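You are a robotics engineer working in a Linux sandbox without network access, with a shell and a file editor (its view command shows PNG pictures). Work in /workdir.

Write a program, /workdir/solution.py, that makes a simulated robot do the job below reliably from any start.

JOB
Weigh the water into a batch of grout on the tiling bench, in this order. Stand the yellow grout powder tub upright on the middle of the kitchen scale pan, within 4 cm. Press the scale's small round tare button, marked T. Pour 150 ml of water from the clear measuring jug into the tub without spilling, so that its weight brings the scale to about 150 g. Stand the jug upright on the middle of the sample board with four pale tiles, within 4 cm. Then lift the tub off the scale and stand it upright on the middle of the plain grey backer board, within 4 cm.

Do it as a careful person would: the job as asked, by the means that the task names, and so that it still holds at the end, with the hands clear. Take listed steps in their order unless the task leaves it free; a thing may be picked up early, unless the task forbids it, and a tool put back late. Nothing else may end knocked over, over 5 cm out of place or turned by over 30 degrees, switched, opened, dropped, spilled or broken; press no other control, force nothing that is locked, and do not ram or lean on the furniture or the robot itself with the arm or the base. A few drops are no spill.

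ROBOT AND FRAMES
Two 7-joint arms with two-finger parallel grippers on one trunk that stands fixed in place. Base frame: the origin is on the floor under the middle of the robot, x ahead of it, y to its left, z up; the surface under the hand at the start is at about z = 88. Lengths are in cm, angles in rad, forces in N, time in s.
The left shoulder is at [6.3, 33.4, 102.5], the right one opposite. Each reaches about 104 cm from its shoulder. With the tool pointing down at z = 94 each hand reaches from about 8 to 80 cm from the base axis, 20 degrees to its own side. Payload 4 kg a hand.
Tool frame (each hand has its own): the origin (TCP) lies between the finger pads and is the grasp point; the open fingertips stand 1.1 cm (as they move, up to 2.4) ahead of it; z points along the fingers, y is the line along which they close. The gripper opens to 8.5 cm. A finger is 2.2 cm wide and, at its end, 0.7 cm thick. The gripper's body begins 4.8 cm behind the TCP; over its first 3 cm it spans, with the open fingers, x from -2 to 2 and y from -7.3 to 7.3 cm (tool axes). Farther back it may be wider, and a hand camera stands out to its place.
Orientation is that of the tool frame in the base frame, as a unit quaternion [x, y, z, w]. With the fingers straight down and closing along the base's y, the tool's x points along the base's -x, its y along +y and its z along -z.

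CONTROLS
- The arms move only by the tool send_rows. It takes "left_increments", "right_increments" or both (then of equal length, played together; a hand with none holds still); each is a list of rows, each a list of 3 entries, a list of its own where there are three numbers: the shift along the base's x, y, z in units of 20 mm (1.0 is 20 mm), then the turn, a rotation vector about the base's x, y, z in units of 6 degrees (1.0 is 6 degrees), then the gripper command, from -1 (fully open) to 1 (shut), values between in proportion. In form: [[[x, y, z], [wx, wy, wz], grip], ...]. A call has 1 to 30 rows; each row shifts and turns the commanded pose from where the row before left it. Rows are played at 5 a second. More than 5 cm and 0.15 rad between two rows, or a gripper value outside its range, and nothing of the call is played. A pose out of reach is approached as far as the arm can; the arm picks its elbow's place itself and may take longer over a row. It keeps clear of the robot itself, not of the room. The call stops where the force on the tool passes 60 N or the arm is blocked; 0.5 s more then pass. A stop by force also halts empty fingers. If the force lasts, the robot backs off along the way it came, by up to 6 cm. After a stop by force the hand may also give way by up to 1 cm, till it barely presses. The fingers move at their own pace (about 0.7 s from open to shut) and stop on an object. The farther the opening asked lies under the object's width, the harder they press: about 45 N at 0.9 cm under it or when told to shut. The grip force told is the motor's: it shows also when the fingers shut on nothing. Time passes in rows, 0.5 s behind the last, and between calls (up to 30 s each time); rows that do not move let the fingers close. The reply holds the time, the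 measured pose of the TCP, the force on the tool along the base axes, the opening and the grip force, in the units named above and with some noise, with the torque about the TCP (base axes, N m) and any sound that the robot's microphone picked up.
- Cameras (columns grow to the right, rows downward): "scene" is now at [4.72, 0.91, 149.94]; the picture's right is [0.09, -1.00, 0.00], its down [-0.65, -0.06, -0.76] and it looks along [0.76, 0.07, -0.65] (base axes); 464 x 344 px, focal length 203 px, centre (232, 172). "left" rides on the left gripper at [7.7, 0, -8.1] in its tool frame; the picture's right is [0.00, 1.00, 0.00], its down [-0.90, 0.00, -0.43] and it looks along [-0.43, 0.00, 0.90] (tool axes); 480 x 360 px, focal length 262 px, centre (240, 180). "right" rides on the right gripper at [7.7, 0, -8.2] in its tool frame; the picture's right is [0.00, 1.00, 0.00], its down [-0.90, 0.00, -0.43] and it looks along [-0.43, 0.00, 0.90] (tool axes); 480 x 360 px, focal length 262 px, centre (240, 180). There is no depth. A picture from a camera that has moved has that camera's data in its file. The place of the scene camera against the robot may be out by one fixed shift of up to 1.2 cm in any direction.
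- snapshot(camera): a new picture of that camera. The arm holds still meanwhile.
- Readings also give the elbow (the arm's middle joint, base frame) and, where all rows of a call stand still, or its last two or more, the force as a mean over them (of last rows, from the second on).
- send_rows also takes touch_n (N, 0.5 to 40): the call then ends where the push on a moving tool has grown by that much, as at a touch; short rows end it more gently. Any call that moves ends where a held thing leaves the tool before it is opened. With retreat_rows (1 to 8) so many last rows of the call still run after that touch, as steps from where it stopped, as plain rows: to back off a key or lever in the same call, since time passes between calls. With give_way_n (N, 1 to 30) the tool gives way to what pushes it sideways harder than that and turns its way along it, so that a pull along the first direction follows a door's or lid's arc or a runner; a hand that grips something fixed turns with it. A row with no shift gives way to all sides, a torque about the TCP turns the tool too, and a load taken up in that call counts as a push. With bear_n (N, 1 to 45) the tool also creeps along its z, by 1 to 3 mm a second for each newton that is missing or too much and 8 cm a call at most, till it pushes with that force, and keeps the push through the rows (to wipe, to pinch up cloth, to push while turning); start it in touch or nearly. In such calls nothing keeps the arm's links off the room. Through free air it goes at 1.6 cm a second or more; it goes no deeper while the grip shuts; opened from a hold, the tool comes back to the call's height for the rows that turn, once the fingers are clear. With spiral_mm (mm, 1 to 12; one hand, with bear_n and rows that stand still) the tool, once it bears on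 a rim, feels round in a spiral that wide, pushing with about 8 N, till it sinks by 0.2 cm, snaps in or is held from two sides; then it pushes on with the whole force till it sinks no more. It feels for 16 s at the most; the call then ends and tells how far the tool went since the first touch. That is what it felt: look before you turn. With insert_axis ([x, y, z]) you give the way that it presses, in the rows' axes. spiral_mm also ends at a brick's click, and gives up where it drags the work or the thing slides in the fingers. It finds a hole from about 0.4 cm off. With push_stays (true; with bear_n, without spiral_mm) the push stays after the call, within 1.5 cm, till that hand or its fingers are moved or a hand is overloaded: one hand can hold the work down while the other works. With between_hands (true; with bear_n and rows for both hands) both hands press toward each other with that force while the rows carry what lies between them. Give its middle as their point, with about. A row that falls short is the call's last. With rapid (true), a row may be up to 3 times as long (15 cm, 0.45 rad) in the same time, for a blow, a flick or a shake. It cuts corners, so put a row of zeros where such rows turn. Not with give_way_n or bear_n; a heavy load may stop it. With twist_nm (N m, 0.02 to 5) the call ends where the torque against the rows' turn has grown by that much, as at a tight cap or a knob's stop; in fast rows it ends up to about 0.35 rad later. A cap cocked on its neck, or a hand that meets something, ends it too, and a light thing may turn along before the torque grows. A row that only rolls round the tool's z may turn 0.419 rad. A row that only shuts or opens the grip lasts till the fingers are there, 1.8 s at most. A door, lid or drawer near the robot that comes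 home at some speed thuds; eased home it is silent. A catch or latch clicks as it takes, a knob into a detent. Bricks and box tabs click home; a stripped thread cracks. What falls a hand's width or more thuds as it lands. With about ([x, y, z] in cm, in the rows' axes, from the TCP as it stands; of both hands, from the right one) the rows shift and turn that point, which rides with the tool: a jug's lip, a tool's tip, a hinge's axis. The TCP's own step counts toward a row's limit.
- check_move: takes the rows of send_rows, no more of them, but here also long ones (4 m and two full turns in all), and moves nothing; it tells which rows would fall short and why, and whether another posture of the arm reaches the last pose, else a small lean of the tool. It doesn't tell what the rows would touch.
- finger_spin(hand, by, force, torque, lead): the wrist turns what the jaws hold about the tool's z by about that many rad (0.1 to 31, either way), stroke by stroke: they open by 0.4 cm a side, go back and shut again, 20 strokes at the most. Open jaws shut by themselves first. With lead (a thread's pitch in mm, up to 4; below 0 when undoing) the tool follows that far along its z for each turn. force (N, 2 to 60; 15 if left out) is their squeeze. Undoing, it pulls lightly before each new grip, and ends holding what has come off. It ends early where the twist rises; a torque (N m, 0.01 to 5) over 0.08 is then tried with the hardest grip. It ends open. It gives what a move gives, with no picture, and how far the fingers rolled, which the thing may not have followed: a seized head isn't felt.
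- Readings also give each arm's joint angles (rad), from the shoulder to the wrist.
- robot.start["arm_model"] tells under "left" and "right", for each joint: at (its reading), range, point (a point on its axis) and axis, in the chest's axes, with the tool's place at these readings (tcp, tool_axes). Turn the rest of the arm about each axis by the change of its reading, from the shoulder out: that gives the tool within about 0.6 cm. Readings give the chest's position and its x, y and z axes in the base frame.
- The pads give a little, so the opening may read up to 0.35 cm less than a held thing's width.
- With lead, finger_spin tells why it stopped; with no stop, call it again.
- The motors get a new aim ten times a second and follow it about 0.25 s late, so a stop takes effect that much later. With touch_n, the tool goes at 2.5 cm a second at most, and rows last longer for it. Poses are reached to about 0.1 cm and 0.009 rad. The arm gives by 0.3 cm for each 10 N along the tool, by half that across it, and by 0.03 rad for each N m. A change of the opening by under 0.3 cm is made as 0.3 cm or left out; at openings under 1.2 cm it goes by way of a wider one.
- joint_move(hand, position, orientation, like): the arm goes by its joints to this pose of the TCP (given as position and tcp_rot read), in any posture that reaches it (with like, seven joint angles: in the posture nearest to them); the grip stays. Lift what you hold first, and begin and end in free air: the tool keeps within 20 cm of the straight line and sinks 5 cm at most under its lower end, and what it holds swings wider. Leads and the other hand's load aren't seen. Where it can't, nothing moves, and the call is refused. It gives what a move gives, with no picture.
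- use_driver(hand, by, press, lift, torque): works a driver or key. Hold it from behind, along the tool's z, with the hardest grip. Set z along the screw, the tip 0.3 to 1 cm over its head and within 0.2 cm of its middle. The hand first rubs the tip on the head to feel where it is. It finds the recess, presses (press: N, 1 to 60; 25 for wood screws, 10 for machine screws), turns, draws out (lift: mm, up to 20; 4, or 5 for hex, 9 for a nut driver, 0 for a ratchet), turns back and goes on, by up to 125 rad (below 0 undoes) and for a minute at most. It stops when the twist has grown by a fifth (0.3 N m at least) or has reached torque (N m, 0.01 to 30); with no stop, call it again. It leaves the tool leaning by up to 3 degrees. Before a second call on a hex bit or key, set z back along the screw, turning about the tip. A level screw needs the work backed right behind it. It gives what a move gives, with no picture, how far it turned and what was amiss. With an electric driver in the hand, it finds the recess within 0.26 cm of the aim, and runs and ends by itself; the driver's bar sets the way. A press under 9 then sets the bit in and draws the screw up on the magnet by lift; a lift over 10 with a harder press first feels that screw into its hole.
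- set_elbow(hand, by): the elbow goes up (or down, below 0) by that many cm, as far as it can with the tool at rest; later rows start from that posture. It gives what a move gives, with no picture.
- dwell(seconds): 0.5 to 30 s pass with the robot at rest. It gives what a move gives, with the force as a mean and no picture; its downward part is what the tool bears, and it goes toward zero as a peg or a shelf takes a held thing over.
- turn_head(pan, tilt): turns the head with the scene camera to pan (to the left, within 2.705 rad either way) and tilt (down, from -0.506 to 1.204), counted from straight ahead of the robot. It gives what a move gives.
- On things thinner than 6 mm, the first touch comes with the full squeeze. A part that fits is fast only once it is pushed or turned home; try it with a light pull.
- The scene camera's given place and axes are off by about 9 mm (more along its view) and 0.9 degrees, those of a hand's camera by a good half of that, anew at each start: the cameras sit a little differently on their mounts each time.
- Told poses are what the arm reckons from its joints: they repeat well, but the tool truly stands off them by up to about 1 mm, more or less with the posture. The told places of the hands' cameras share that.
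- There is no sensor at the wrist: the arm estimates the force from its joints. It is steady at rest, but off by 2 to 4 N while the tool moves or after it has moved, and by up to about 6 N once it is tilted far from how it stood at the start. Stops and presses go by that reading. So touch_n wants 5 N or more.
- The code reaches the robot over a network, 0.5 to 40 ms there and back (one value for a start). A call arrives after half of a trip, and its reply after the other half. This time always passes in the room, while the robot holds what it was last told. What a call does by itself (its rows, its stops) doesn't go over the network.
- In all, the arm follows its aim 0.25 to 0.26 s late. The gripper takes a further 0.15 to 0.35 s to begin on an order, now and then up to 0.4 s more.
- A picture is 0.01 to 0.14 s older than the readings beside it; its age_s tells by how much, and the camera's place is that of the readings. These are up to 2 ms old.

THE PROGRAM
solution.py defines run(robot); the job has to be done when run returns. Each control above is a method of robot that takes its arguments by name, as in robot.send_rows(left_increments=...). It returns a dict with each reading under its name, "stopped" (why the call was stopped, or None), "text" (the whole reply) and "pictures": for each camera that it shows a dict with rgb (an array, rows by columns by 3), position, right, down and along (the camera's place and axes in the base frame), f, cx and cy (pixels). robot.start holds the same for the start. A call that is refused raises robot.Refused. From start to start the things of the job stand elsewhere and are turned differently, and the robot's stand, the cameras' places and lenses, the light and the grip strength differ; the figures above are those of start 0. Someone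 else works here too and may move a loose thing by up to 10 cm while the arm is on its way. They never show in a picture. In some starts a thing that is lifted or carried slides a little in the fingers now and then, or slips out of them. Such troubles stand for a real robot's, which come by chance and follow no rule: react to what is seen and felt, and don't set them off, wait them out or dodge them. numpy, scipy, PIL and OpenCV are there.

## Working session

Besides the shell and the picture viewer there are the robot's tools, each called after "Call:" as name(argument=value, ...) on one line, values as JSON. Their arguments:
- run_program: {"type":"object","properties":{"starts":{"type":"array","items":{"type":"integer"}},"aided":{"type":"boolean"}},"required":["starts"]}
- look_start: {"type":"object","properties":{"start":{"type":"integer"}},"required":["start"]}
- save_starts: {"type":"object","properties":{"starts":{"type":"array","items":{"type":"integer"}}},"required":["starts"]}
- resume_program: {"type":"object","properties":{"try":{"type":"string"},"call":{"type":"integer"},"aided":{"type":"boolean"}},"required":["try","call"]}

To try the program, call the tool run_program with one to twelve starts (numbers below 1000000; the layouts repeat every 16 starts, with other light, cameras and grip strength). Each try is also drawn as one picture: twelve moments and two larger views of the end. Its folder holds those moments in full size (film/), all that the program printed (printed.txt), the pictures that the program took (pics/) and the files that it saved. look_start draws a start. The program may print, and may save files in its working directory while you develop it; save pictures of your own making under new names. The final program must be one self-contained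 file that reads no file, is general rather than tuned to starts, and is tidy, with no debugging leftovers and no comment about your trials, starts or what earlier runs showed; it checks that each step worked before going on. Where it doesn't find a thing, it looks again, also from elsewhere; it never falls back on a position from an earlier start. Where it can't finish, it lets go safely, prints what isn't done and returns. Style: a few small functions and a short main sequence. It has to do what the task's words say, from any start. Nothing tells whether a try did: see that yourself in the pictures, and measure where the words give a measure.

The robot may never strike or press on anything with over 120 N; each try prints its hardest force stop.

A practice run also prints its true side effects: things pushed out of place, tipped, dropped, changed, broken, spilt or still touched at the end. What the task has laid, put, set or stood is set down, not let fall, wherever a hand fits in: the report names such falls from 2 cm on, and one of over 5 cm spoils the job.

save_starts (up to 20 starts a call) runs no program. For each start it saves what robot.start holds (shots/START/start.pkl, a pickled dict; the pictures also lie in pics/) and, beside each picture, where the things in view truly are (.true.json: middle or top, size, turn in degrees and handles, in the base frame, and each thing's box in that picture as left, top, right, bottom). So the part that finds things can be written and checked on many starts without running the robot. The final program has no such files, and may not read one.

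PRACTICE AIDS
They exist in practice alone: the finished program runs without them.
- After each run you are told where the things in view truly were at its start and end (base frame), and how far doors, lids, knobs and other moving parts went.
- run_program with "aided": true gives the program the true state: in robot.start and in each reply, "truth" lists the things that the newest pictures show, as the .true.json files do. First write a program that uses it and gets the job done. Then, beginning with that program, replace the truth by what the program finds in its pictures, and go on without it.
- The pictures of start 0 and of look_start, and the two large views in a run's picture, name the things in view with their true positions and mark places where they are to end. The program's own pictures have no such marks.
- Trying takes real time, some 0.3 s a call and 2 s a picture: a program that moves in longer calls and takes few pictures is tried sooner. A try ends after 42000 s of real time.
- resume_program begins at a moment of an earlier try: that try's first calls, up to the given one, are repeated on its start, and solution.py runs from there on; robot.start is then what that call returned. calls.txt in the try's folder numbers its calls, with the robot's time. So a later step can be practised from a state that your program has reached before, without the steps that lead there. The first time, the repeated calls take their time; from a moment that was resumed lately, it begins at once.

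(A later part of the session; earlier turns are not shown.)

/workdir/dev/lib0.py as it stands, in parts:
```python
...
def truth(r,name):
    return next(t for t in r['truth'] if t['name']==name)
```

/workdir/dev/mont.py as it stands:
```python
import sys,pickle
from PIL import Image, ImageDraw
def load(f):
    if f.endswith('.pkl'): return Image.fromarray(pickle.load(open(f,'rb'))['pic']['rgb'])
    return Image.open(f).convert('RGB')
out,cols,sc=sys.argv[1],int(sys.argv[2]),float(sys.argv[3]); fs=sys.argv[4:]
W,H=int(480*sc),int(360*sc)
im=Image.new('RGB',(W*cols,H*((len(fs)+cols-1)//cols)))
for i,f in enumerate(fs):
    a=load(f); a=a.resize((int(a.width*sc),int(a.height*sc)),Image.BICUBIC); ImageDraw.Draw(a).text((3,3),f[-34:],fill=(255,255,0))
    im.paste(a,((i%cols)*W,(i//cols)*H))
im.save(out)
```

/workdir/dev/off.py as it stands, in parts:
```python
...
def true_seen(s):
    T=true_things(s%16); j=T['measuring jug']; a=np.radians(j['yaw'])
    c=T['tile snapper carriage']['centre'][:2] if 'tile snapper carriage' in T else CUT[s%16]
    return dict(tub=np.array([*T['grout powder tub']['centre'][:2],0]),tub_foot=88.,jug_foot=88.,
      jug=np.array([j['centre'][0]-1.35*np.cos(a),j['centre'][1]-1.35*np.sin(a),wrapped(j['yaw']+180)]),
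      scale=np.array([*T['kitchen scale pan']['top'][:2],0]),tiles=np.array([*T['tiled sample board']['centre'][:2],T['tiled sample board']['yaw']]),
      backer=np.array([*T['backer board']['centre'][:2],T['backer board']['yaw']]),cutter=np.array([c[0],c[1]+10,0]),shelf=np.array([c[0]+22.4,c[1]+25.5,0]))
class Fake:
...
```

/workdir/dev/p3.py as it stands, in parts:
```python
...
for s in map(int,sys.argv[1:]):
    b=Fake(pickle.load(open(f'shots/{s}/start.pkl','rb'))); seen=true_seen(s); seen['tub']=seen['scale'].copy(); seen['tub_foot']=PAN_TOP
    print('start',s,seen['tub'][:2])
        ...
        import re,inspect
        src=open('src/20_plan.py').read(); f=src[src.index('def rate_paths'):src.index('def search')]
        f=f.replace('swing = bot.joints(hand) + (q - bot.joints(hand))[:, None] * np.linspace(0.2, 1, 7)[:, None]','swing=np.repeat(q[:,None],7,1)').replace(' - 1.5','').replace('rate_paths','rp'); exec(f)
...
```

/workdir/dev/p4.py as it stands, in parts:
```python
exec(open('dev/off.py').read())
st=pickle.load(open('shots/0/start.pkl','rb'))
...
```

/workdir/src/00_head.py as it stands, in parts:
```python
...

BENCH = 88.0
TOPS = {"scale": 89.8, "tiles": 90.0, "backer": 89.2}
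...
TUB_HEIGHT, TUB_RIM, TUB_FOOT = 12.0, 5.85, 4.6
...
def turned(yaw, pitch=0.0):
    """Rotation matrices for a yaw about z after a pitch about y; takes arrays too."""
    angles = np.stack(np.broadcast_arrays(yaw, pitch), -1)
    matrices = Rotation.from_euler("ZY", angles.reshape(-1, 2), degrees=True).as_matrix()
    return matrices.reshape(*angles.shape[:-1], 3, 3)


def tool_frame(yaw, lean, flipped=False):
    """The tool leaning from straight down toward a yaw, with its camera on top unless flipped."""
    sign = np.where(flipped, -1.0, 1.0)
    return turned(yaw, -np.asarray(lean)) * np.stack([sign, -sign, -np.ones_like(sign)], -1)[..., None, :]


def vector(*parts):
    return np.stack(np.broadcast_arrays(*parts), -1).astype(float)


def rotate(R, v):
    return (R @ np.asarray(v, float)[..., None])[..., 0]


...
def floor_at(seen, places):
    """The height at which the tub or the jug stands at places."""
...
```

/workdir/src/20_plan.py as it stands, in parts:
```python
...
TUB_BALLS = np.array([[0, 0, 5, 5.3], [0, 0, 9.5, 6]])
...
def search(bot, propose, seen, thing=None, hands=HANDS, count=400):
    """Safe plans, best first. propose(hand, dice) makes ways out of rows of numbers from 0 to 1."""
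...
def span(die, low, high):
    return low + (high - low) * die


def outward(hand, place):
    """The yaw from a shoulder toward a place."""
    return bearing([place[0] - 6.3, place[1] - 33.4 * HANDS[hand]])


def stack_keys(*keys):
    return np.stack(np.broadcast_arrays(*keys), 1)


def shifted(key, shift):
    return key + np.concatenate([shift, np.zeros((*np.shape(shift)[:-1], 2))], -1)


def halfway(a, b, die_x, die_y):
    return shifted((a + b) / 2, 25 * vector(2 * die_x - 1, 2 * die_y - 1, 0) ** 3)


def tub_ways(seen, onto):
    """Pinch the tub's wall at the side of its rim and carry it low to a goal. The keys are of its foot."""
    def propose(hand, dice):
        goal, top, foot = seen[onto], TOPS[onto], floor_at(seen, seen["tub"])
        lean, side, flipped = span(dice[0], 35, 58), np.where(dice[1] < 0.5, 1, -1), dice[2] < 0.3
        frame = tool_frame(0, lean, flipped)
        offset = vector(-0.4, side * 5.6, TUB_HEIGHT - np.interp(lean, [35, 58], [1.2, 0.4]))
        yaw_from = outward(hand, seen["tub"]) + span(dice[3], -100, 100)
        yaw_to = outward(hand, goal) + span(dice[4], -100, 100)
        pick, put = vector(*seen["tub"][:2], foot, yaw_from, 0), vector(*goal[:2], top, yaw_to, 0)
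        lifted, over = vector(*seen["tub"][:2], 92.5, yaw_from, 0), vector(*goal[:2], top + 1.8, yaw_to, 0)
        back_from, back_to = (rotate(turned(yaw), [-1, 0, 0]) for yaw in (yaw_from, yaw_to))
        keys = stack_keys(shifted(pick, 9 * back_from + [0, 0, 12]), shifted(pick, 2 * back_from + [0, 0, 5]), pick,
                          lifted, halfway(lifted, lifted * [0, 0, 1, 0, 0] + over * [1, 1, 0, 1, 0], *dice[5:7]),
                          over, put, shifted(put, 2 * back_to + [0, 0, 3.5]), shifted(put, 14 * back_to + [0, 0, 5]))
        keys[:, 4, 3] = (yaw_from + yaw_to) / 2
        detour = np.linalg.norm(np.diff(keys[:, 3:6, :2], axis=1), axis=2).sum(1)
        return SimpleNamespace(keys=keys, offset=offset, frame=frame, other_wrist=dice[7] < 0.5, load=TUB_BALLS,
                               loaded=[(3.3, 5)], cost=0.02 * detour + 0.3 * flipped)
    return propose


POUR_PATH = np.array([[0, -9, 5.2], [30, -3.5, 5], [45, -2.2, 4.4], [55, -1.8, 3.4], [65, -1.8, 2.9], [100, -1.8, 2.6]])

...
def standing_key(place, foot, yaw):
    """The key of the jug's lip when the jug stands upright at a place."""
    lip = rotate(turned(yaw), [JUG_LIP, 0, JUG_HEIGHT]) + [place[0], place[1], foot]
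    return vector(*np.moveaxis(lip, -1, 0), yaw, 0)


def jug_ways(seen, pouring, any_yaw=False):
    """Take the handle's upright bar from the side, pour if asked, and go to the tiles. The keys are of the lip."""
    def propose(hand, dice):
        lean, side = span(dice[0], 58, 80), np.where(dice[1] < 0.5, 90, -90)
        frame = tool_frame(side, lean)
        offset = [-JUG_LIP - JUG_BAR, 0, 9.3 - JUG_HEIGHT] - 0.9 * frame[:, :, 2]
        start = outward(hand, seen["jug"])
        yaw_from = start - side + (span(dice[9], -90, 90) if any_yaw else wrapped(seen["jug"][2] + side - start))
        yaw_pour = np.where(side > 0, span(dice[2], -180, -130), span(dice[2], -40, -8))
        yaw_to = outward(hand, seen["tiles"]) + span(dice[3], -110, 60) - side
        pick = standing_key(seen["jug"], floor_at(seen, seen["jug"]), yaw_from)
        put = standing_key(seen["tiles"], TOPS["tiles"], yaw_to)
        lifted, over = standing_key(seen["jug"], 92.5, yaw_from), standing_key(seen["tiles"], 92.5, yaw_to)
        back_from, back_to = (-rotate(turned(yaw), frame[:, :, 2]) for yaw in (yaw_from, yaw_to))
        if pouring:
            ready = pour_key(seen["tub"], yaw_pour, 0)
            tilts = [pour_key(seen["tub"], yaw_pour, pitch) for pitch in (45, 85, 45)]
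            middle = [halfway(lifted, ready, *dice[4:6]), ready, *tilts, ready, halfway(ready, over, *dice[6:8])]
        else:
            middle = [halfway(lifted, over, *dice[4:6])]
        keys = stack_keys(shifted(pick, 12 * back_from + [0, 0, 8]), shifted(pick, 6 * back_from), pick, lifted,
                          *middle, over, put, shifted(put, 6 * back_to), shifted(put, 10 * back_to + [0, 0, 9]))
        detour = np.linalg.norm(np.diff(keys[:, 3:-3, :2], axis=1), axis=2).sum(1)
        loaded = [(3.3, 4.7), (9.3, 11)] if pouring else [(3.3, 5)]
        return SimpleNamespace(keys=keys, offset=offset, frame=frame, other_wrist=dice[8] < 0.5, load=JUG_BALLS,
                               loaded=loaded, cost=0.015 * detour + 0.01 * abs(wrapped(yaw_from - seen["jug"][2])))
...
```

Call:
run_program(starts=[0,1,2,4,5,6,7,8], aided=true)

```text
start 0: the program ran to its end; ended at 204 s after 130 calls; force stops 0; side effects: none; picture: runs/007_start0/film.png
truly, at the start (base frame, cm): grout powder tub middle [75.0, -4.6, 94.0], turned 49.0 degrees; kitchen scale pan top [57.4, -23.0, 89.8], turned -90.0 degrees; kitchen scale tare button middle [47.0, -28.5, 89.9], slid to -0.0 (shut 0.0, open 0.2); measuring jug middle [47.5, -1.5, 95.2], turned 166.0 degrees; tiled sample board middle [54.7, 28.9, 89.0], turned -7.0 degrees; backer board middle [84.0, -30.0, 88.6], turned 90.0 degrees; kitchen scale middle [55.6, -23.0, 88.9], turned -90.0 degrees
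truly, at the end (base frame, cm): grout powder tub middle [84.1, -29.3, 95.2], turned 46.0 degrees; kitchen scale pan top [57.4, -23.0, 89.8], turned -90.0 degrees; kitchen scale tare button middle [47.0, -28.5, 89.9], slid to -0.0 (shut 0.0, open 0.2); measuring jug middle [53.5, 28.2, 97.2], turned -155.0 degrees; tiled sample board middle [54.7, 28.9, 89.0], turned -7.0 degrees; backer board middle [84.0, -30.0, 88.6], turned 90.0 degrees; tile snapper carriage middle [54.6, -53.0, 100.6], slid to 0.0 (shut 0.0, open 34.5); tile snapper lever middle [61.1, -72.3, 103.5], turned to -0.0 degrees (shut 0.0, open 32.0); scoring wheel middle [54.6, -53.0, 94.4], slid to -0.0 (shut 0.0, open 0.6); grout sponge middle [47.0, 60.0, 90.5]; marked tile middle [38.1, -77.0, 88.4], turned 90.0 degrees
truly, parts that move: kitchen scale tare button slides from 0 (shut) to 2 (open) mm: -0 at the start, -0 to 2 on the way, -0 at the end; tile snapper carriage slides from 0 (shut) to 345 (open) mm: 0 at the start, 0 to 0 on the way, 0 at the end; tile snapper lever turns from 0 (shut) to 32 (open) degrees: -0 at the start, -0 to -0 on the way, -0 at the end; scoring wheel slides from 0 (shut) to 6 (open) mm: -0 at the start, -0 to -0 on the way, -0 at the end; bottom left bits cabinet drawer slides from 0 (shut) to 125 (open) mm: 0 at the start, 0 to 0 on the way, 0 at the end; third left bits cabinet drawer slides from 0 (shut) to 125 (open) mm: 0 at the start, 0 to 0 on the way, 0 at the end; bottom second bits cabinet drawer slides from 0 (shut) to 125 (open) mm: 0 at the start, 0 to 0 on the way, 0 at the end; third second bits cabinet drawer slides from 0 (shut) to 125 (open) mm: 0 at the start, 0 to 0 on the way, 0 at the end
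t 203.9 45 463

start 1: the program ran to its end; ended at 206 s after 129 calls; force stops 0; side effects: none; picture: runs/007_start1/film.png
truly, at the start (base frame, cm): grout powder tub middle [73.4, 7.8, 94.0], turned 94.0 degrees; kitchen scale pan top [47.4, -29.2, 89.8], turned -90.0 degrees; kitchen scale tare button middle [37.0, -34.7, 89.9], slid to -0.0 (shut 0.0, open 0.2); measuring jug middle [41.6, -7.5, 95.2], turned -37.0 degrees; tiled sample board middle [48.1, 26.4, 89.0], turned -84.0 degrees; backer board middle [75.0, -30.8, 88.6], turned 73.0 degrees; grout sponge middle [42.0, 60.0, 90.5]; kitchen scale middle [45.6, -29.2, 88.9], turned -90.0 degrees; tile snapper carriage middle [49.6, -53.0, 100.6], slid to 0.0 (shut 0.0, open 34.5)
truly, at the end (base frame, cm): grout powder tub middle [75.3, -30.5, 95.2], turned 88.0 degrees; kitchen scale pan top [47.4, -29.2, 89.8], turned -90.0 degrees; kitchen scale tare button middle [37.0, -34.7, 89.9], slid to -0.0 (shut 0.0, open 0.2); measuring jug middle [49.2, 26.9, 97.2], turned 41.0 degrees; tiled sample board middle [48.1, 26.4, 89.0], turned -84.0 degrees; backer board middle [75.0, -30.8, 88.6], turned 73.0 degrees; tile snapper carriage middle [49.6, -53.0, 100.6], slid to 0.0 (shut 0.0, open 34.5); tile snapper lever middle [56.1, -72.2, 103.5], turned to -0.0 degrees (shut 0.0, open 32.0); scoring wheel middle [49.6, -53.0, 94.4], slid to -0.0 (shut 0.0, open 0.6); grout sponge middle [42.0, 60.0, 90.5]; corner fixing block middle [76.1, -54.8, 129.5], turned -91.0 degrees; corner fixing block middle [76.1, -54.8, 122.2], turned -90.0 degrees; lever connector middle [76.7, -66.4, 129.0], turned 0.0 degrees; lever connector middle [76.7, -66.4, 121.7], turned -2.0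 degrees; marked tile middle [33.1, -77.0, 88.4], turned 90.0 degrees; lever connector middle [76.7, -47.0, 129.0], turned 1.0 degrees
truly, parts that move: kitchen scale tare button slides from 0 (shut) to 2 (open) mm: -0 at the start, -0 to 1.6 on the way, -0 at the end; tile snapper carriage slides from 0 (shut) to 345 (open) mm: 0 at the start, 0 to 0 on the way, 0 at the end; tile snapper lever turns from 0 (shut) to 32 (open) degrees: -0 at the start, -0 to -0 on the way, -0 at the end; scoring wheel slides from 0 (shut) to 6 (open) mm: -0 at the start, -0 to -0 on the way, -0 at the end; bottom left bits cabinet drawer slides from 0 (shut) to 125 (open) mm: 0 at the start, 0 to 0 on the way, 0 at the end; bottom second bits cabinet drawer slides from 0 (shut) to 125 (open) mm: 0 at the start, 0 to 0 on the way, 0 at the end; third left bits cabinet drawer slides from 0 (shut) to 125 (open) mm: 0 at the start, 0 to 0 on the way, 0 at the end; third second bits cabinet drawer slides from 0 (shut) to 125 (open) mm: 0 at the start, 0 to 0 on the way, 0 at the end
t 205.6 45 460

start 2: the program ran to its end; ended at 208 s after 130 calls; force stops 0; side effects: none; picture: runs/007_start2/film.png
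truly, at the start (base frame, cm): grout powder tub middle [71.0, -16.7, 94.0], turned 155.0 degrees; kitchen scale pan top [42.4, -39.8, 89.8], turned -90.0 degrees; kitchen scale tare button middle [32.0, -45.3, 89.9], slid to -0.0 (shut 0.0, open 0.2); measuring jug middle [40.1, -19.3, 95.2], turned 40.0 degrees; tiled sample board middle [34.4, 31.9, 89.0], turned 5.0 degrees; backer board middle [70.8, -55.1, 88.6], turned -101.0 degrees; grout sponge middle [37.0, 55.0, 90.5]; kitchen scale middle [40.6, -39.8, 88.9], turned -90.0 degrees; tile snapper carriage middle [44.6, -58.0, 100.6], slid to 0.0 (shut 0.0, open 34.5); corner fixing block middle [71.1, -40.4, 122.2], turned -90.0 degrees; scoring wheel middle [44.6, -58.0, 94.4], slid to -0.0 (shut 0.0, open 0.6); corner fixing block middle [71.1, -40.4, 129.5], turned -87.0 degrees; lever connector middle [71.7, -48.2, 121.7], turned 3.0 degrees; corner fixing block middle [74.6, -40.4, 122.2], turned -89.0 degrees; notched trowel middle [64.6, 26.2, 91.0], turned 105.0 degrees; lever connector middle [71.7, -52.0, 121.7], turned 2.0 degrees
truly, at the end (base frame, cm): grout powder tub middle [70.2, -55.4, 95.2], turned 142.0 degrees; kitchen scale pan top [42.4, -39.8, 89.8], turned -90.0 degrees; measuring jug middle [35.1, 32.9, 97.2], turned 47.0 degrees; tiled sample board middle [34.4, 31.9, 89.0], turned 5.0 degrees; backer board middle [70.8, -55.1, 88.6], turned -101.0 degrees; tile snapper carriage middle [44.6, -58.0, 100.6], slid to 0.0 (shut 0.0, open 34.5); scoring wheel middle [44.6, -58.0, 94.4], slid to -0.0 (shut 0.0, open 0.6); tile snapper lever middle [51.1, -77.2, 103.5], turned to -0.0 degrees (shut 0.0, open 32.0); corner fixing block middle [71.1, -59.8, 129.5], turned -91.0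 degrees; corner fixing block middle [71.1, -59.8, 122.2], turned -90.0 degrees; grout sponge middle [37.0, 55.0, 90.5]; lever connector middle [71.7, -52.0, 129.0], turned 1.0 degrees; lever connector middle [71.7, -52.0, 121.7], turned 2.0 degrees; lever connector middle [71.7, -48.2, 129.0], turned 2.0 degrees; lever connector middle [71.7, -71.4, 121.7], turned -2.0 degrees; corner fixing block middle [71.1, -40.4, 129.5], turned -87.0 degrees
truly, parts that move: kitchen scale tare button slides from 0 (shut) to 2 (open) mm: -0 at the start, -0 to 1.1 on the way, -0 at the end; tile snapper carriage slides from 0 (shut) to 345 (open) mm: 0 at the start, 0 to 0 on the way, 0 at the end; scoring wheel slides from 0 (shut) to 6 (open) mm: -0 at the start, -0 to -0 on the way, -0 at the end; bottom left bits cabinet drawer slides from 0 (shut) to 125 (open) mm: 0 at the start, 0 to 0 on the way, 0 at the end; tile snapper lever turns from 0 (shut) to 32 (open) degrees: -0 at the start, -0 to -0 on the way, -0 at the end; bottom second bits cabinet drawer slides from 0 (shut) to 125 (open) mm: 0 at the start, 0 to 0 on the way, 0 at the end; third second bits cabinet drawer slides from 0 (shut) to 125 (open) mm: 0 at the start, 0 to 0 on the way, 0 at the end; third left bits cabinet drawer slides from 0 (shut) to 125 (open) mm: 0 at the start, 0 to 0 on the way, 0 at the end
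t 208.0 45 511

start 4: the program ran to its end; ended at 221 s after 129 calls; force stops 0; side effects: none; picture: runs/007_start4/film.png
truly, at the start (base frame, cm): grout powder tub middle [76.2, 1.4, 94.0], turned 38.0 degrees; kitchen scale pan top [42.4, -16.9, 89.8], turned -90.0 degrees; kitchen scale tare button middle [32.0, -22.4, 89.9], slid to -0.0 (shut 0.0, open 0.2); measuring jug middle [38.8, 5.9, 95.2], turned 12.0 degrees; tiled sample board middle [36.5, 36.5, 89.0], turned -174.0 degrees; backer board middle [70.5, -42.1, 88.6], turned -85.0 degrees; kitchen scale middle [40.6, -16.9, 88.9], turned -90.0 degrees; tile snapper carriage middle [44.6, -53.0, 100.6], slid to 0.0 (shut 0.0, open 34.5)
truly, at the end (base frame, cm): grout powder tub middle [70.5, -41.5, 95.2], turned -96.0 degrees; kitchen scale pan top [42.4, -16.9, 89.8], turned -90.0 degrees; kitchen scale tare button middle [32.0, -22.4, 89.9], slid to -0.0 (shut 0.0, open 0.2); measuring jug middle [37.4, 37.5, 97.2], turned 53.0 degrees; tiled sample board middle [36.5, 36.5, 89.0], turned -174.0 degrees; backer board middle [70.5, -42.1, 88.6], turned -85.0 degrees; tile snapper carriage middle [44.6, -53.0, 100.6], slid to 0.0 (shut 0.0, open 34.5); tile snapper lever middle [51.1, -72.3, 103.5], turned to -0.0 degrees (shut 0.0, open 32.0); scoring wheel middle [44.6, -53.0, 94.4], slid to -0.0 (shut 0.0, open 0.6); corner fixing block middle [71.1, -54.9, 129.5], turned -91.0 degrees; corner fixing block middle [71.1, -54.8, 122.2], turned -90.0 degrees; grout sponge middle [37.0, 60.0, 90.5]; lever connector middle [71.7, -62.6, 129.0], turned -1.0 degrees; lever connector middle [71.7, -66.5, 121.7], turned -2.0 degrees; lever connector middle [71.7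, -47.1, 129.0], turned 1.0 degrees; lever connector middle [71.7, -47.1, 121.7], turned 2.0 degrees
truly, parts that move: kitchen scale tare button slides from 0 (shut) to 2 (open) mm: -0 at the start, -0 to 1.7 on the way, -0 at the end; tile snapper carriage slides from 0 (shut) to 345 (open) mm: 0 at the start, 0 to 0 on the way, 0 at the end; scoring wheel slides from 0 (shut) to 6 (open) mm: -0 at the start, -0 to -0 on the way, -0 at the end; bottom third bits cabinet drawer slides from 0 (shut) to 125 (open) mm: 0 at the start, 0 to 0 on the way, 0 at the end; third third bits cabinet drawer slides from 0 (shut) to 125 (open) mm: 0 at the start, 0 to 0 on the way, 0 at the end; tile snapper lever turns from 0 (shut) to 32 (open) degrees: -0 at the start, -0 to -0 on the way, -0 at the end; bottom left bits cabinet drawer slides from 0 (shut) to 125 (open) mm: 0 at the start, 0 to 0 on the way, 0 at the end; third left bits cabinet drawer slides from 0 (shut) to 125 (open) mm: 0 at the start, 0 to 0 on the way, 0 at the end
t 221.1 45 503

start 5: the program ran to its end; ended at 255 s after 156 calls; force stops 0; side effects: none; picture: runs/007_start5/film.png
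truly, at the start (base frame, cm): grout powder tub middle [69.0, -4.5, 94.0], turned -102.0 degrees; kitchen scale pan top [47.4, -37.5, 89.8], turned -90.0 degrees; kitchen scale tare button middle [37.0, -43.0, 89.9], slid to -0.0 (shut 0.0, open 0.2); measuring jug middle [49.2, -10.5, 95.2], turned -47.0 degrees; tiled sample board middle [37.8, 22.1, 89.0], turned 78.0 degrees; backer board middle [71.4, -39.9, 88.6], turned -79.0 degrees; kitchen scale middle [45.6, -37.5, 88.9], turned -90.0 degrees
truly, at the end (base frame, cm): grout powder tub middle [71.0, -40.3, 95.2], turned -117.0 degrees; kitchen scale pan top [47.4, -37.5, 89.8], turned -90.0 degrees; kitchen scale tare button middle [37.0, -43.0, 89.9], slid to -0.0 (shut 0.0, open 0.2); measuring jug middle [39.0, 22.5, 97.2], turned 23.0 degrees; tiled sample board middle [37.8, 22.1, 89.0], turned 78.0 degrees; backer board middle [71.4, -39.9, 88.6], turned -80.0 degrees; tile snapper carriage middle [49.6, -58.0, 100.6], slid to 0.0 (shut 0.0, open 34.5); scoring wheel middle [49.6, -58.0, 94.4], slid to -0.0 (shut 0.0, open 0.6); tile snapper lever middle [56.1, -77.3, 103.5], turned to -0.0 degrees (shut 0.0, open 32.0); grout sponge middle [42.0, 55.0, 90.5]; corner fixing block middle [76.1, -59.9, 129.5], turned -91.0 degrees; corner fixing block middle [76.1, -59.8, 122.2], turned -90.0 degrees; lever connector middle [76.7, -52.1, 129.0], turned 1.0 degrees; lever connector middle [76.7, -52.1, 121.7], turned 2.0 degrees; lever connector middle [76.7, -48.2, 129.0], turned 2.0 degrees; lever connector middle [76.7, -48.2, 121.7], turned 3.0 degrees
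truly, parts that move: kitchen scale tare button slides from 0 (shut) to 2 (open) mm: -0 at the start, -0 to 1.6 on the way, -0 at the end; tile snapper carriage slides from 0 (shut) to 345 (open) mm: 0 at the start, 0 to 0 on the way, 0 at the end; scoring wheel slides from 0 (shut) to 6 (open) mm: -0 at the start, -0 to -0 on the way, -0 at the end; tile snapper lever turns from 0 (shut) to 32 (open) degrees: -0 at the start, -0 to -0 on the way, -0 at the end; bottom left bits cabinet drawer slides from 0 (shut) to 125 (open) mm: 0 at the start, 0 to 0 on the way, 0 at the end; third left bits cabinet drawer slides from 0 (shut) to 125 (open) mm: 0 at the start, 0 to 0 on the way, 0 at the end; bottom second bits cabinet drawer slides from 0 (shut) to 125 (open) mm: 0 at the start, 0 to 0 on the way, 0 at the end
t 254.9 53 581

start 6: the program ran to its end; ended at 165 s after 110 calls; force stops 0; side effects: grout tub tipped; spilled 6 ml or g; something was spilt; picture: runs/007_start6/film.png
truly, at the start (base frame, cm): grout powder tub middle [69.3, 20.3, 94.0], turned -4.0 degrees; kitchen scale pan top [52.4, -24.5, 89.8], turned -90.0 degrees; kitchen scale tare button middle [42.0, -30.0, 89.9], slid to -0.0 (shut 0.0, open 0.2); measuring jug middle [40.5, -4.4, 95.2], turned 178.0 degrees; tiled sample board middle [46.6, 25.5, 89.0], turned 90.0 degrees; backer board middle [77.4, -19.9, 88.6], turned 100.0 degrees; grout sponge middle [47.0, 65.0, 90.5]; kitchen scale middle [50.6, -24.5, 88.9], turned -90.0 degrees; tile snapper carriage middle [54.6, -48.0, 100.6], slid to 0.0 (shut 0.0, open 34.5)
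truly, at the end (base frame, cm): grout powder tub middle [47.5, -8.7, 93.4], turned -50.0 degrees; kitchen scale pan top [51.7, -25.6, 89.8], turned -94.0 degrees; kitchen scale tare button middle [41.0, -30.3, 89.9], slid to -0.0 (shut 0.0, open 0.2); measuring jug middle [38.0, -0.8, 95.2], turned 178.0 degrees; tiled sample board middle [46.6, 25.5, 89.0], turned 90.0 degrees; backer board middle [77.4, -19.9, 88.6], turned 100.0 degrees; kitchen scale middle [49.9, -25.5, 88.9], turned -94.0 degrees; tile snapper carriage middle [54.6, -48.0, 100.6], slid to 0.0 (shut 0.0, open 34.5); scoring wheel middle [54.6, -48.0, 94.4], slid to -0.0 (shut 0.0, open 0.6); grout sponge middle [47.0, 65.0, 90.5]; corner fixing block middle [81.1, -30.5, 122.2], turned -90.0 degrees; corner fixing block middle [81.1, -30.4, 129.5], turned -87.0 degrees
truly, parts that move: kitchen scale tare button slides from 0 (shut) to 2 (open) mm: -0 at the start, -0 to -0 on the way, -0 at the end; tile snapper carriage slides from 0 (shut) to 345 (open) mm: 0 at the start, 0 to 0 on the way, 0 at the end; tile snapper lever turns from 0 (shut) to 32 (open) degrees: -0 at the start, -0 to -0 on the way, -0 at the end; scoring wheel slides from 0 (shut) to 6 (open) mm: -0 at the start, -0 to -0 on the way, -0 at the end; bottom left bits cabinet drawer slides from 0 (shut) to 125 (open) mm: 0 at the start, 0 to 0 on the way, 0 at the end; bottom second bits cabinet drawer slides from 0 (shut) to 125 (open) mm: 0 at the start, 0 to 0 on the way, 0 at the end; third left bits cabinet drawer slides from 0 (shut) to 125 (open) mm: 0 at the start, 0 to 0 on the way, 0 at the end
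53s send_rows stopped in row 25 (left hand): the held thing left the tool; the commanded pose is now the measured one 0.0 8.53
58s scale moved [-0.7 -1.1 -4. ] stand_tub
85s tub moved [-1.1  1.7  0. ] stand_tub/survey
85s jug moved [-1.   1.4 -1. ] stand_tub/survey
106s tub moved [-0.3  1.   0. ] stand_tub/survey
e 729, in run
    stand_tub(bot,seen,'scale'); tare(bot,seen); add_water(bot,seen); stand_jug(bot,seen); stand_tub(bot,seen,'backer')
    ~~~~~~~~~^^^^^^^^^^^^^^^^^^
  File "solution.py", line 598, in stand_tub
    raise Trouble("the tub does not stand where it should")
<run_path>.Trouble: the tub does not stand where it should

t 165.1 35 505

start 7: the program ran to its end; ended at 206 s after 130 calls; force stops 0; side effects: none; picture: runs/007_start7/film.png
truly, at the start (base frame, cm): grout powder tub middle [63.6, 0.1, 94.0], turned -14.0 degrees; kitchen scale pan top [47.4, -26.7, 89.8], turned -90.0 degrees; kitchen scale tare button middle [37.0, -32.2, 89.9], slid to -0.0 (shut 0.0, open 0.2); measuring jug middle [38.9, -8.8, 95.2], turned 164.0 degrees; tiled sample board middle [41.6, 39.0, 89.0], turned 13.0 degrees; backer board middle [72.6, -35.5, 88.6], turned -95.0 degrees; kitchen scale middle [45.6, -26.7, 88.9], turned -90.0 degrees; tile snapper carriage middle [49.6, -48.0, 100.6], slid to 0.0 (shut 0.0, open 34.5); scoring wheel middle [49.6, -48.0, 94.4], slid to -0.0 (shut 0.0, open 0.6)
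truly, at the end (base frame, cm): grout powder tub middle [72.7, -34.7, 95.2], turned -22.0 degrees; kitchen scale pan top [47.4, -26.7, 89.8], turned -90.0 degrees; kitchen scale tare button middle [37.0, -32.2, 89.9], slid to -0.0 (shut 0.0, open 0.2); measuring jug middle [40.7, 38.0, 97.2], turned -146.0 degrees; tiled sample board middle [41.6, 39.0, 89.0], turned 13.0 degrees; backer board middle [72.6, -35.5, 88.6], turned -95.0 degrees; tile snapper carriage middle [49.6, -48.0, 100.6], slid to 0.0 (shut 0.0, open 34.5); tile snapper lever middle [56.1, -67.2, 103.5], turned to -0.0 degrees (shut 0.0, open 32.0); scoring wheel middle [49.6, -48.0, 94.4], slid to -0.0 (shut 0.0, open 0.6); grout sponge middle [42.0, 65.0, 90.5]; marked tile middle [33.1, -72.0, 88.4], turned 90.0 degrees; lever connector middle [76.7, -57.6, 129.0], turned -1.0 degrees; lever connector middle [76.7, -57.6, 121.7], turned -2.0 degrees; lever connector middle [76.7, -61.4, 129.0], turned 0.0 degrees; lever connector middle [76.7, -61.4, 121.7], turned -2.0 degrees; corner fixing block middle [76.1, -49.8, 129.5], turned -91.0 degrees
truly, parts that move: kitchen scale tare button slides from 0 (shut) to 2 (open) mm: -0 at the start, -0 to 1.3 on the way, -0 at the end; tile snapper carriage slides from 0 (shut) to 345 (open) mm: 0 at the start, 0 to 0 on the way, 0 at the end; scoring wheel slides from 0 (shut) to 6 (open) mm: -0 at the start, -0 to -0 on the way, -0 at the end; tile snapper lever turns from 0 (shut) to 32 (open) degrees: -0 at the start, -0 to -0 on the way, -0 at the end; bottom left bits cabinet drawer slides from 0 (shut) to 125 (open) mm: 0 at the start, 0 to 0 on the way, 0 at the end; bottom second bits cabinet drawer slides from 0 (shut) to 125 (open) mm: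 0 at the start, 0 to 0 on the way, 0 at the end; third left bits cabinet drawer slides from 0 (shut) to 125 (open) mm: 0 at the start, 0 to 0 on the way, 0 at the end
t 206.3 45 456

start 8: the program ran to its end; ended at 266 s after 156 calls; force stops 0; side effects: none; picture: runs/007_start8/film.png
truly, at the start (base frame, cm): grout powder tub middle [83.5, 10.1, 94.0], turned 57.0 degrees; kitchen scale pan top [44.1, -23.0, 89.8], turned -90.0 degrees; kitchen scale tare button middle [33.7, -28.5, 89.9], slid to -0.0 (shut 0.0, open 0.2); measuring jug middle [38.6, -0.8, 95.2], turned -145.0 degrees; tiled sample board middle [36.9, 29.2, 89.0], turned -86.0 degrees; backer board middle [70.7, -30.0, 88.6], turned 90.0 degrees; kitchen scale middle [42.3, -23.0, 88.9], turned -90.0 degrees
truly, at the end (base frame, cm): grout powder tub middle [70.3, -30.4, 95.2], turned 18.0 degrees; kitchen scale pan top [44.1, -23.0, 89.8], turned -90.0 degrees; kitchen scale tare button middle [33.7, -28.5, 89.9], slid to -0.0 (shut 0.0, open 0.2); measuring jug middle [38.0, 29.9, 97.2], turned 39.0 degrees; tiled sample board middle [36.9, 29.2, 89.0], turned -86.0 degrees; backer board middle [70.7, -30.0, 88.6], turned 90.0 degrees; tile snapper carriage middle [49.6, -53.0, 100.6], slid to 0.0 (shut 0.0, open 34.5); tile snapper lever middle [56.1, -72.2, 103.5], turned to -0.0 degrees (shut 0.0, open 32.0); scoring wheel middle [49.6, -53.0, 94.4], slid to -0.0 (shut 0.0, open 0.6); grout sponge middle [42.0, 60.0, 90.5]; corner fixing block middle [76.1, -54.8, 129.5], turned -91.0 degrees; corner fixing block middle [76.1, -54.8, 122.2], turned -90.0 degrees; lever connector middle [76.7, -62.6, 129.0], turned -1.0 degrees; lever connector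 middle [76.7, -66.4, 121.7], turned -2.0 degrees; marked tile middle [33.1, -77.0, 88.4], turned 90.0 degrees; lever connector middle [76.7, -47.0, 129.0], turned 1.0 degrees
truly, parts that move: kitchen scale tare button slides from 0 (shut) to 2 (open) mm: -0 at the start, -0 to 1.6 on the way, -0 at the end; tile snapper carriage slides from 0 (shut) to 345 (open) mm: 0 at the start, 0 to 0 on the way, 0 at the end; scoring wheel slides from 0 (shut) to 6 (open) mm: -0 at the start, -0 to -0 on the way, -0 at the end; tile snapper lever turns from 0 (shut) to 32 (open) degrees: -0 at the start, -0 to -0 on the way, -0 at the end; bottom left bits cabinet drawer slides from 0 (shut) to 125 (open) mm: 0 at the start, 0 to 0 on the way, 0 at the end; third left bits cabinet drawer slides from 0 (shut) to 125 (open) mm: 0 at the start, 0 to 0 on the way, 0 at the end; bottom second bits cabinet drawer slides from 0 (shut) to 125 (open) mm: 0 at the start, 0 to 0 on the way, 0 at the end
t 265.7 53 583
```

```bash
cd /workdir; ls -la --time-style=full-iso runs/007_start*/solution.py runs/007_start*/log.pkl | awk '{print $7,$9}'; cat > dev/log.py <<'E'
import pickle,glob,json,cv2,numpy as np
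def load(run):
    L=pickle.load(open(run+'/log.pkl','rb')); fs=[f for f in sorted(glob.glob(run+'/pics/*.png')) if '/000_' not in f]
    assert len(fs)==len(L),(len(fs),len(L))
    for e,f in zip(L,fs):
        e['file']=f; e['pic']={k:(np.array(v) if isinstance(v,list) else v) for k,v in json.load(open(f[:-4]+'.json')).items()}
        e['pic']['rgb']=cv2.imread(f)[...,::-1].copy(); e['T']={t['name']:t for t in e['read'].get('truth',[])}
    return L
E
python - <<'E'
exec(open('dev/log.py').read())
L=load('runs/007_start6')
for e in L[:16]:
    t=e['T'].get('grout powder tub'); r=e['read']
    print(e['file'][-14:],r['time'],e['tag'],r['left_position'],r['left_opening'],r['left_grasp_force'],t and (t['centre'],t['yaw'],t['tilt']))
E
sed -n 14,32p runs/007_start6/calls.txt
```

```text
13:18:05.905372734 runs/007_start0/log.pkl
13:10:21.830532855 runs/007_start0/solution.py
13:18:58.416596094 runs/007_start1/log.pkl
13:11:18.294084960 runs/007_start1/solution.py
13:19:55.032768010 runs/007_start2/log.pkl
13:11:23.034726477 runs/007_start2/solution.py
13:18:46.230665814 runs/007_start4/log.pkl
13:10:22.188067994 runs/007_start4/solution.py
13:21:03.242670821 runs/007_start5/log.pkl
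13:11:22.093194703 runs/007_start5/solution.py
13:19:48.105023303 runs/007_start6/log.pkl
13:11:22.475650080 runs/007_start6/solution.py
13:17:58.948945259 runs/007_start7/log.pkl
13:10:22.025415864 runs/007_start7/solution.py
13:20:07.120732509 runs/007_start8/log.pkl
13:10:23.694039064 runs/007_start8/solution.py
/006_scene.png 17.1  [36.0, 58.01, 125.99] 8.53 0.0 ([69.3, 20.3, 94.0], -4.0, 0)
/008_scene.png 18.4  [36.0, 58.01, 125.99] 8.53 0.0 ([69.3, 20.3, 94.0], -4.0, 0)
/013_right.png 24.8 inspect [36.01, 58.01, 125.99] 8.53 0.0 ([69.3, 20.3, 94.0], -4.0, 0)
/018_scene.png 31.1 stand_tub/survey [36.0, 58.01, 125.99] 8.53 0.0 ([69.3, 20.3, 94.0], -4.0, 0)
/023_scene.png 37.2 stand_tub/take_hold [70.21, 31.17, 111.15] 3.59 0.0 ([69.3, 20.3, 94.0], -4.0, 0)
s/024_left.png 37.2 stand_tub/take_hold [70.21, 31.17, 111.15] 3.59 0.0 ([69.3, 20.3, 94.0], -4.0, 0)
/026_scene.png 41.8 stand_tub/take_hold [73.31, 24.96, 104.03] 3.59 0.0 ([69.3, 20.3, 94.0], -4.0, 0)
s/027_left.png 41.8 stand_tub/take_hold [73.31, 24.96, 104.03] 3.59 0.0 ([69.3, 20.3, 94.0], -4.0, 0)
s/032_left.png 47.7 stand_tub/lift [74.29, 23.13, 103.48] 0.44 39.2 ([69.8, 20.3, 95.5], -3.0, 5)
s/037_left.png 57.6 stand_tub [58.28, -10.31, 107.76] 3.19 0.1 ([50.6, -12.2, 94.3], -42.0, 77)
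/042_scene.png 63.1 stand_tub/survey [36.01, 57.97, 125.95] 3.19 0.1 ([50.6, -12.2, 94.3], -42.0, 77)
/047_scene.png 68.6 stand_tub/take_hold [35.98, 58.0, 125.94] 3.19 0.1 ([50.6, -12.2, 94.3], -42.0, 77)
/048_right.png 68.6 stand_tub/take_hold [35.98, 58.0, 125.94] 3.19 0.1 ([50.6, -12.2, 94.3], -42.0, 77)
/050_scene.png 73.1 stand_tub/take_hold [35.99, 58.0, 125.95] 3.19 0.1 ([50.6, -12.2, 94.3], -42.0, 77)
/051_right.png 73.1 stand_tub/take_hold [35.99, 58.0, 125.95] 3.19 0.1 ([50.6, -12.2, 94.3], -42.0, 77)
/061_scene.png 85.1 stand_tub/survey [35.99, 58.0, 125.94] 3.19 0.1 ([49.5, -10.5, 94.0], -45.0, 80)
14 31.1 s snapshot
15 35.9 s joint_move
16 35.9 s check_move
17 37.2 s send_rows
18 37.2 s snapshot
19 37.3 s snapshot
20 41.8 s send_rows
21 41.8 s snapshot
22 41.8 s snapshot
23 44.6 s send_rows
24 45.9 s send_rows
25 47.7 s send_rows
26 47.7 s snapshot
27 53.4 s send_rows
28 55.5 s send_rows
29 57.6 s send_rows
30 57.6 s snapshot
31 58.5 s send_rows
32 59.5 s send_rows
```

View /workdir/runs/007_start6/film.png

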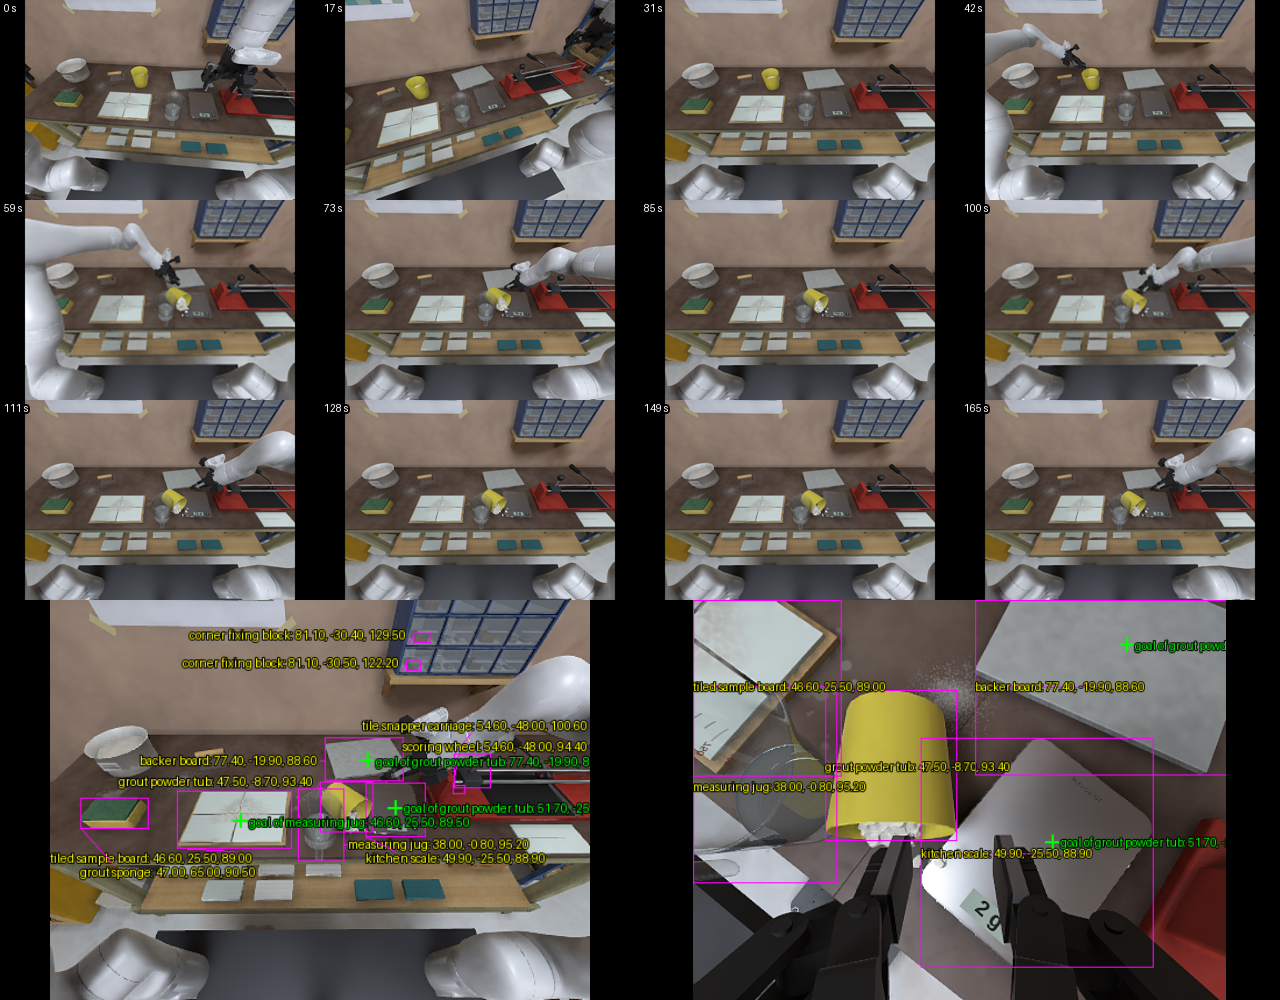

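```bash
cd /workdir
python - <<'E'
exec(open('dev/log.py').read())
for s in (0,1,2,4,5,6,7,8):
    L=load(f'runs/007_start{s}'); out=[]
    for e in L:
        if e['cam']!='scene' and any(k in e['tag'] for k in('lift','deliver','pour')):
            n='grout powder tub' if 'tub' in e['tag'] else 'measuring jug'; t=e['T'].get(n); r=e['read']; h=e['cam']
            if 'pour' in e['tag'] and h=='right': continue
            out.append(f"{e['tag'].split('/')[-1][:3]}{n[-3]}{h[0]} o{r[h+'_opening']} f{r[h+'_grasp_force']:.0f} "+(f"z{t['centre'][2]} t{t['tilt']}" if t else '-'))
    print(s,' | '.join(out))
E
P=runs/007_start6/pics; python dev/mont.py dev/m.png 3 1 $P/027_left.png $P/032_left.png runs/007_start7/pics/032_*.png
```

```text
0 liftl o0.76 f45 z97.9 t5 | deltl o0.76 f45 z97.3 t4 | lifjl o1.01 f45 z99.2 t4 | poujl o1.01 f45 z99.3 t3 | poujl o1.01 f45 z104.0 t29 | deljl o1.01 f44 z99.5 t2 | liftr o0.76 f44 z97.9 t5 | deltr o0.76 f45 z96.5 t5
1 liftl o0.7 f43 z97.6 t6 | deltl o0.7 f42 z97.0 t5 | lifjl o1.01 f43 z99.2 t4 | poujl o1.01 f43 z99.5 t3 | poujl o1.01 f43 z104.2 t29 | deljl o1.01 f43 z99.3 t3 | liftr o0.7 f43 z97.8 t5 | deltr o0.7 f43 z96.5 t4
2 liftl o0.73 f30 z97.6 t5 | deltl o0.73 f30 z97.1 t5 | lifjl o1.01 f30 z99.3 t4 | poujl o1.01 f29 z99.5 t2 | poujl o1.01 f30 z104.0 t30 | deljl o1.01 f30 z99.3 t3 | liftr o0.84 f30 z97.9 t6 | deltr o0.84 f30 z96.4 t6
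4 liftl o0.71 f39 z98.0 t5 | deltl o0.71 f39 z97.1 t5 | lifjl o1.01 f38 z99.3 t4 | poujl o1.01 f39 z99.3 t3 | poujl o1.01 f39 z104.2 t30 | deljl o1.01 f39 z99.5 t3 | liftr o0.8 f39 z97.9 t5 | deltr o0.8 f39 z96.4 t5
5 liftl o0.76 f31 z97.8 t6 | deltl o0.76 f31 z97.0 t5 | lifjl o1.0 f31 z99.3 t4 | poujl o1.0 f30 z99.3 t3 | poujl o1.0 f31 z104.1 t30 | deljl o1.0 f31 z98.9 t3 | liftr o0.76 f30 z98.0 t5 | deltr o0.76 f31 z96.5 t5
6 liftl o0.44 f39 z95.5 t5
7 liftl o0.68 f33 z97.9 t5 | deltl o0.68 f33 z97.1 t4 | lifjl o0.99 f33 z99.3 t3 | poujl o0.99 f33 z99.5 t2 | poujl o0.99 f33 z104.1 t29 | deljl o0.99 f33 z99.5 t3 | liftr o0.75 f33 z97.9 t5 | deltr o0.75 f32 z96.4 t5
8 liftl o0.67 f35 z97.9 t5 | deltl o0.56 f35 z96.9 t7 | lifjl o1.01 f35 z99.2 t4 | poujl o1.01 f35 z99.4 t2 | poujl o1.01 f36 z104.1 t29 | deljl o1.01 f36 z99.3 t3 | liftl o0.76 f36 z98.0 t5 | deltl o0.76 f36 z96.4 t4
```

View /workdir/dev/m.png

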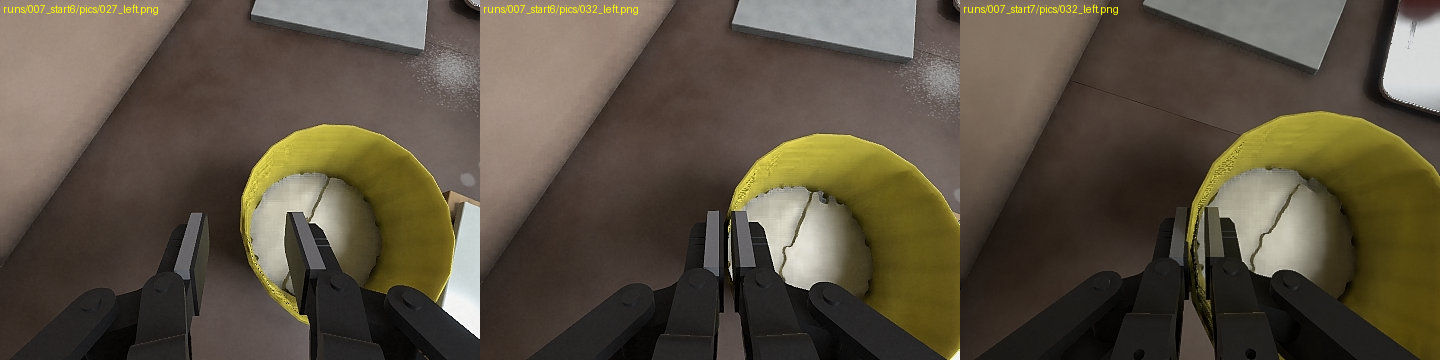

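```bash
cd /workdir && python - <<'E'
s=open('src/20_plan.py').read()
a=s.index('def tub_ways'); b=s.index('POUR_PATH =')
s=s[:a]+'''def tub_ways(seen, onto):
    """Pinch the tub's slanted wall at the side of its rim and carry it low to a goal. The keys are of its foot."""
    def propose(hand, dice):
        tub, goal = seen["tub"], seen[onto]
        lean, side, flipped = span(dice[0], 28, 58), np.where(dice[1] < 0.5, 1, -1), dice[2] < 0.3
        frame = Rotation.from_euler("x", -5.5 * side[:, None], degrees=True).as_matrix() @ tool_frame(0, lean, flipped)
        depth = np.interp(lean, [35, 45, 58], [2.2, 1.5, 0.4])
        offset = vector(0.2, side * (5.7 - 0.1 * depth), TUB_HEIGHT - depth)
        yaw_from = outward(hand, tub) + span(dice[3], -100, 100)
        yaw_to = outward(hand, goal) + span(dice[4], -100, 100)
        pick, put = vector(*tub[:2], floor_at(seen, tub), yaw_from, 0), vector(*goal[:2], TOPS[onto], yaw_to, 0)
        lifted, over = vector(*tub[:2], CARRY, yaw_from, 0), vector(*goal[:2], TOPS[onto] + 3.5, yaw_to, 0)
        back_from, back_to = (rotate(turned(yaw), [-1, 0, 0]) for yaw in (yaw_from, yaw_to))
        keys = stack_keys(shifted(pick, 9 * back_from + [0, 0, 13]), shifted(pick, 2 * back_from + [0, 0, 6]), pick,
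                          lifted, halfway(lifted, over, *dice[5:7]), over, put,
                          shifted(put, 2 * back_to + [0, 0, 5]), shifted(put, 14 * back_to + [0, 0, 6]))
        detour = np.linalg.norm(np.diff(keys[:, 3:6, :2], axis=1), axis=2).sum(1)
        return SimpleNamespace(keys=keys, offset=offset, frame=frame, other_wrist=dice[7] < 0.5, load=TUB_BALLS,
                               loaded=[(3.3, 5)], cost=0.02 * detour + 0.3 * flipped - 0.7 * depth)
    return propose


'''+s[b:]
s=s.replace('standing_key(seen["jug"], 92.5, yaw_from), standing_key(seen["tiles"], 92.5, yaw_to)','standing_key(seen["jug"], CARRY, yaw_from), standing_key(seen["tiles"], CARRY + 0.5, yaw_to)')
s=s.replace('[[0, -9, 5.2], [30','[[0, -9, 6], [30')
open('src/20_plan.py','w').write(s)
h=open('src/00_head.py').read().replace('BENCH = 88.0','BENCH, CARRY = 88.0, 93.2'); open('src/00_head.py','w').write(h)
o=open('dev/off.py').read().replace('tub_foot=88.,jug_foot=88.,',''); open('dev/off.py','w').write(o)
E
cat > dev/p1.py <<'E'
exec(open('dev/off.py').read())
for s in range(16):
    bot=Fake(pickle.load(open(f'shots/{s}/start.pkl','rb'))); seen=true_seen(s); out=[]
    def rep(p,lo,hi): return f"{p[0].hand[0]} saf {p[0].safety:.1f} lean {span(p[0].dice[0],lo,hi):.0f}" if p else 'NONE'
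    out.append(rep(search(bot,tub_ways(seen,'scale'),seen,'tub'),28,58)); seen['tub']=seen['scale'].copy()
    out.append(rep(search(bot,jug_ways(seen,True),seen,'jug',['left']),58,80)); out.append(rep(search(bot,jug_ways(seen,True,True),seen,'jug',['left']),58,80)); seen['jug']=seen['tiles']*[1,1,0]+[0,0,-150]
    out.append(rep(search(bot,tub_ways(seen,'backer'),seen,'tub'),28,58))
    print(s,' | '.join(out))
E
python dev/p1.py
```

```text
0 r saf 6.0 lean 29 | l saf 4.9 lean 64 | l saf 4.2 lean 64 | r saf 3.7 lean 40
1 l saf 4.3 lean 47 | l saf 2.2 lean 58 | l saf 4.6 lean 80 | r saf 3.1 lean 42
2 l saf 3.7 lean 46 | l saf 2.7 lean 64 | l saf 1.9 lean 78 | r saf 2.4 lean 47
3 l saf 4.9 lean 44 | l saf 2.3 lean 60 | l saf 3.4 lean 67 | r saf 3.8 lean 45
4 l saf 5.7 lean 33 | l saf 4.1 lean 69 | l saf 4.5 lean 59 | r saf 2.6 lean 40
5 l saf 4.8 lean 37 | NONE | l saf 4.5 lean 63 | r saf 4.6 lean 32
6 l saf 6.0 lean 39 | l saf 2.2 lean 69 | l saf 4.0 lean 75 | r saf 4.2 lean 37
7 r saf 5.3 lean 29 | l saf 1.6 lean 77 | l saf 4.1 lean 73 | r saf 4.1 lean 35
8 l saf 4.4 lean 34 | NONE | l saf 3.3 lean 75 | r saf 4.5 lean 29
9 l saf 4.2 lean 54 | NONE | l saf 3.4 lean 79 | r saf 3.7 lean 51
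10 l saf 3.9 lean 37 | l saf 2.9 lean 70 | l saf 2.9 lean 68 | r saf 1.6 lean 45
11 l saf 3.2 lean 45 | l saf 1.3 lean 70 | l saf 3.7 lean 80 | r saf 2.8 lean 41
12 l saf 5.4 lean 30 | NONE | l saf 4.1 lean 78 | r saf 2.1 lean 28
13 l saf 6.0 lean 37 | NONE | l saf 4.0 lean 75 | r saf 4.4 lean 35
14 l saf 5.4 lean 30 | l saf 3.9 lean 71 | l saf 3.5 lean 75 | r saf 1.9 lean 32
15 l saf 6.0 lean 29 | NONE | l saf 4.8 lean 68 | r saf 4.0 lean 30
```

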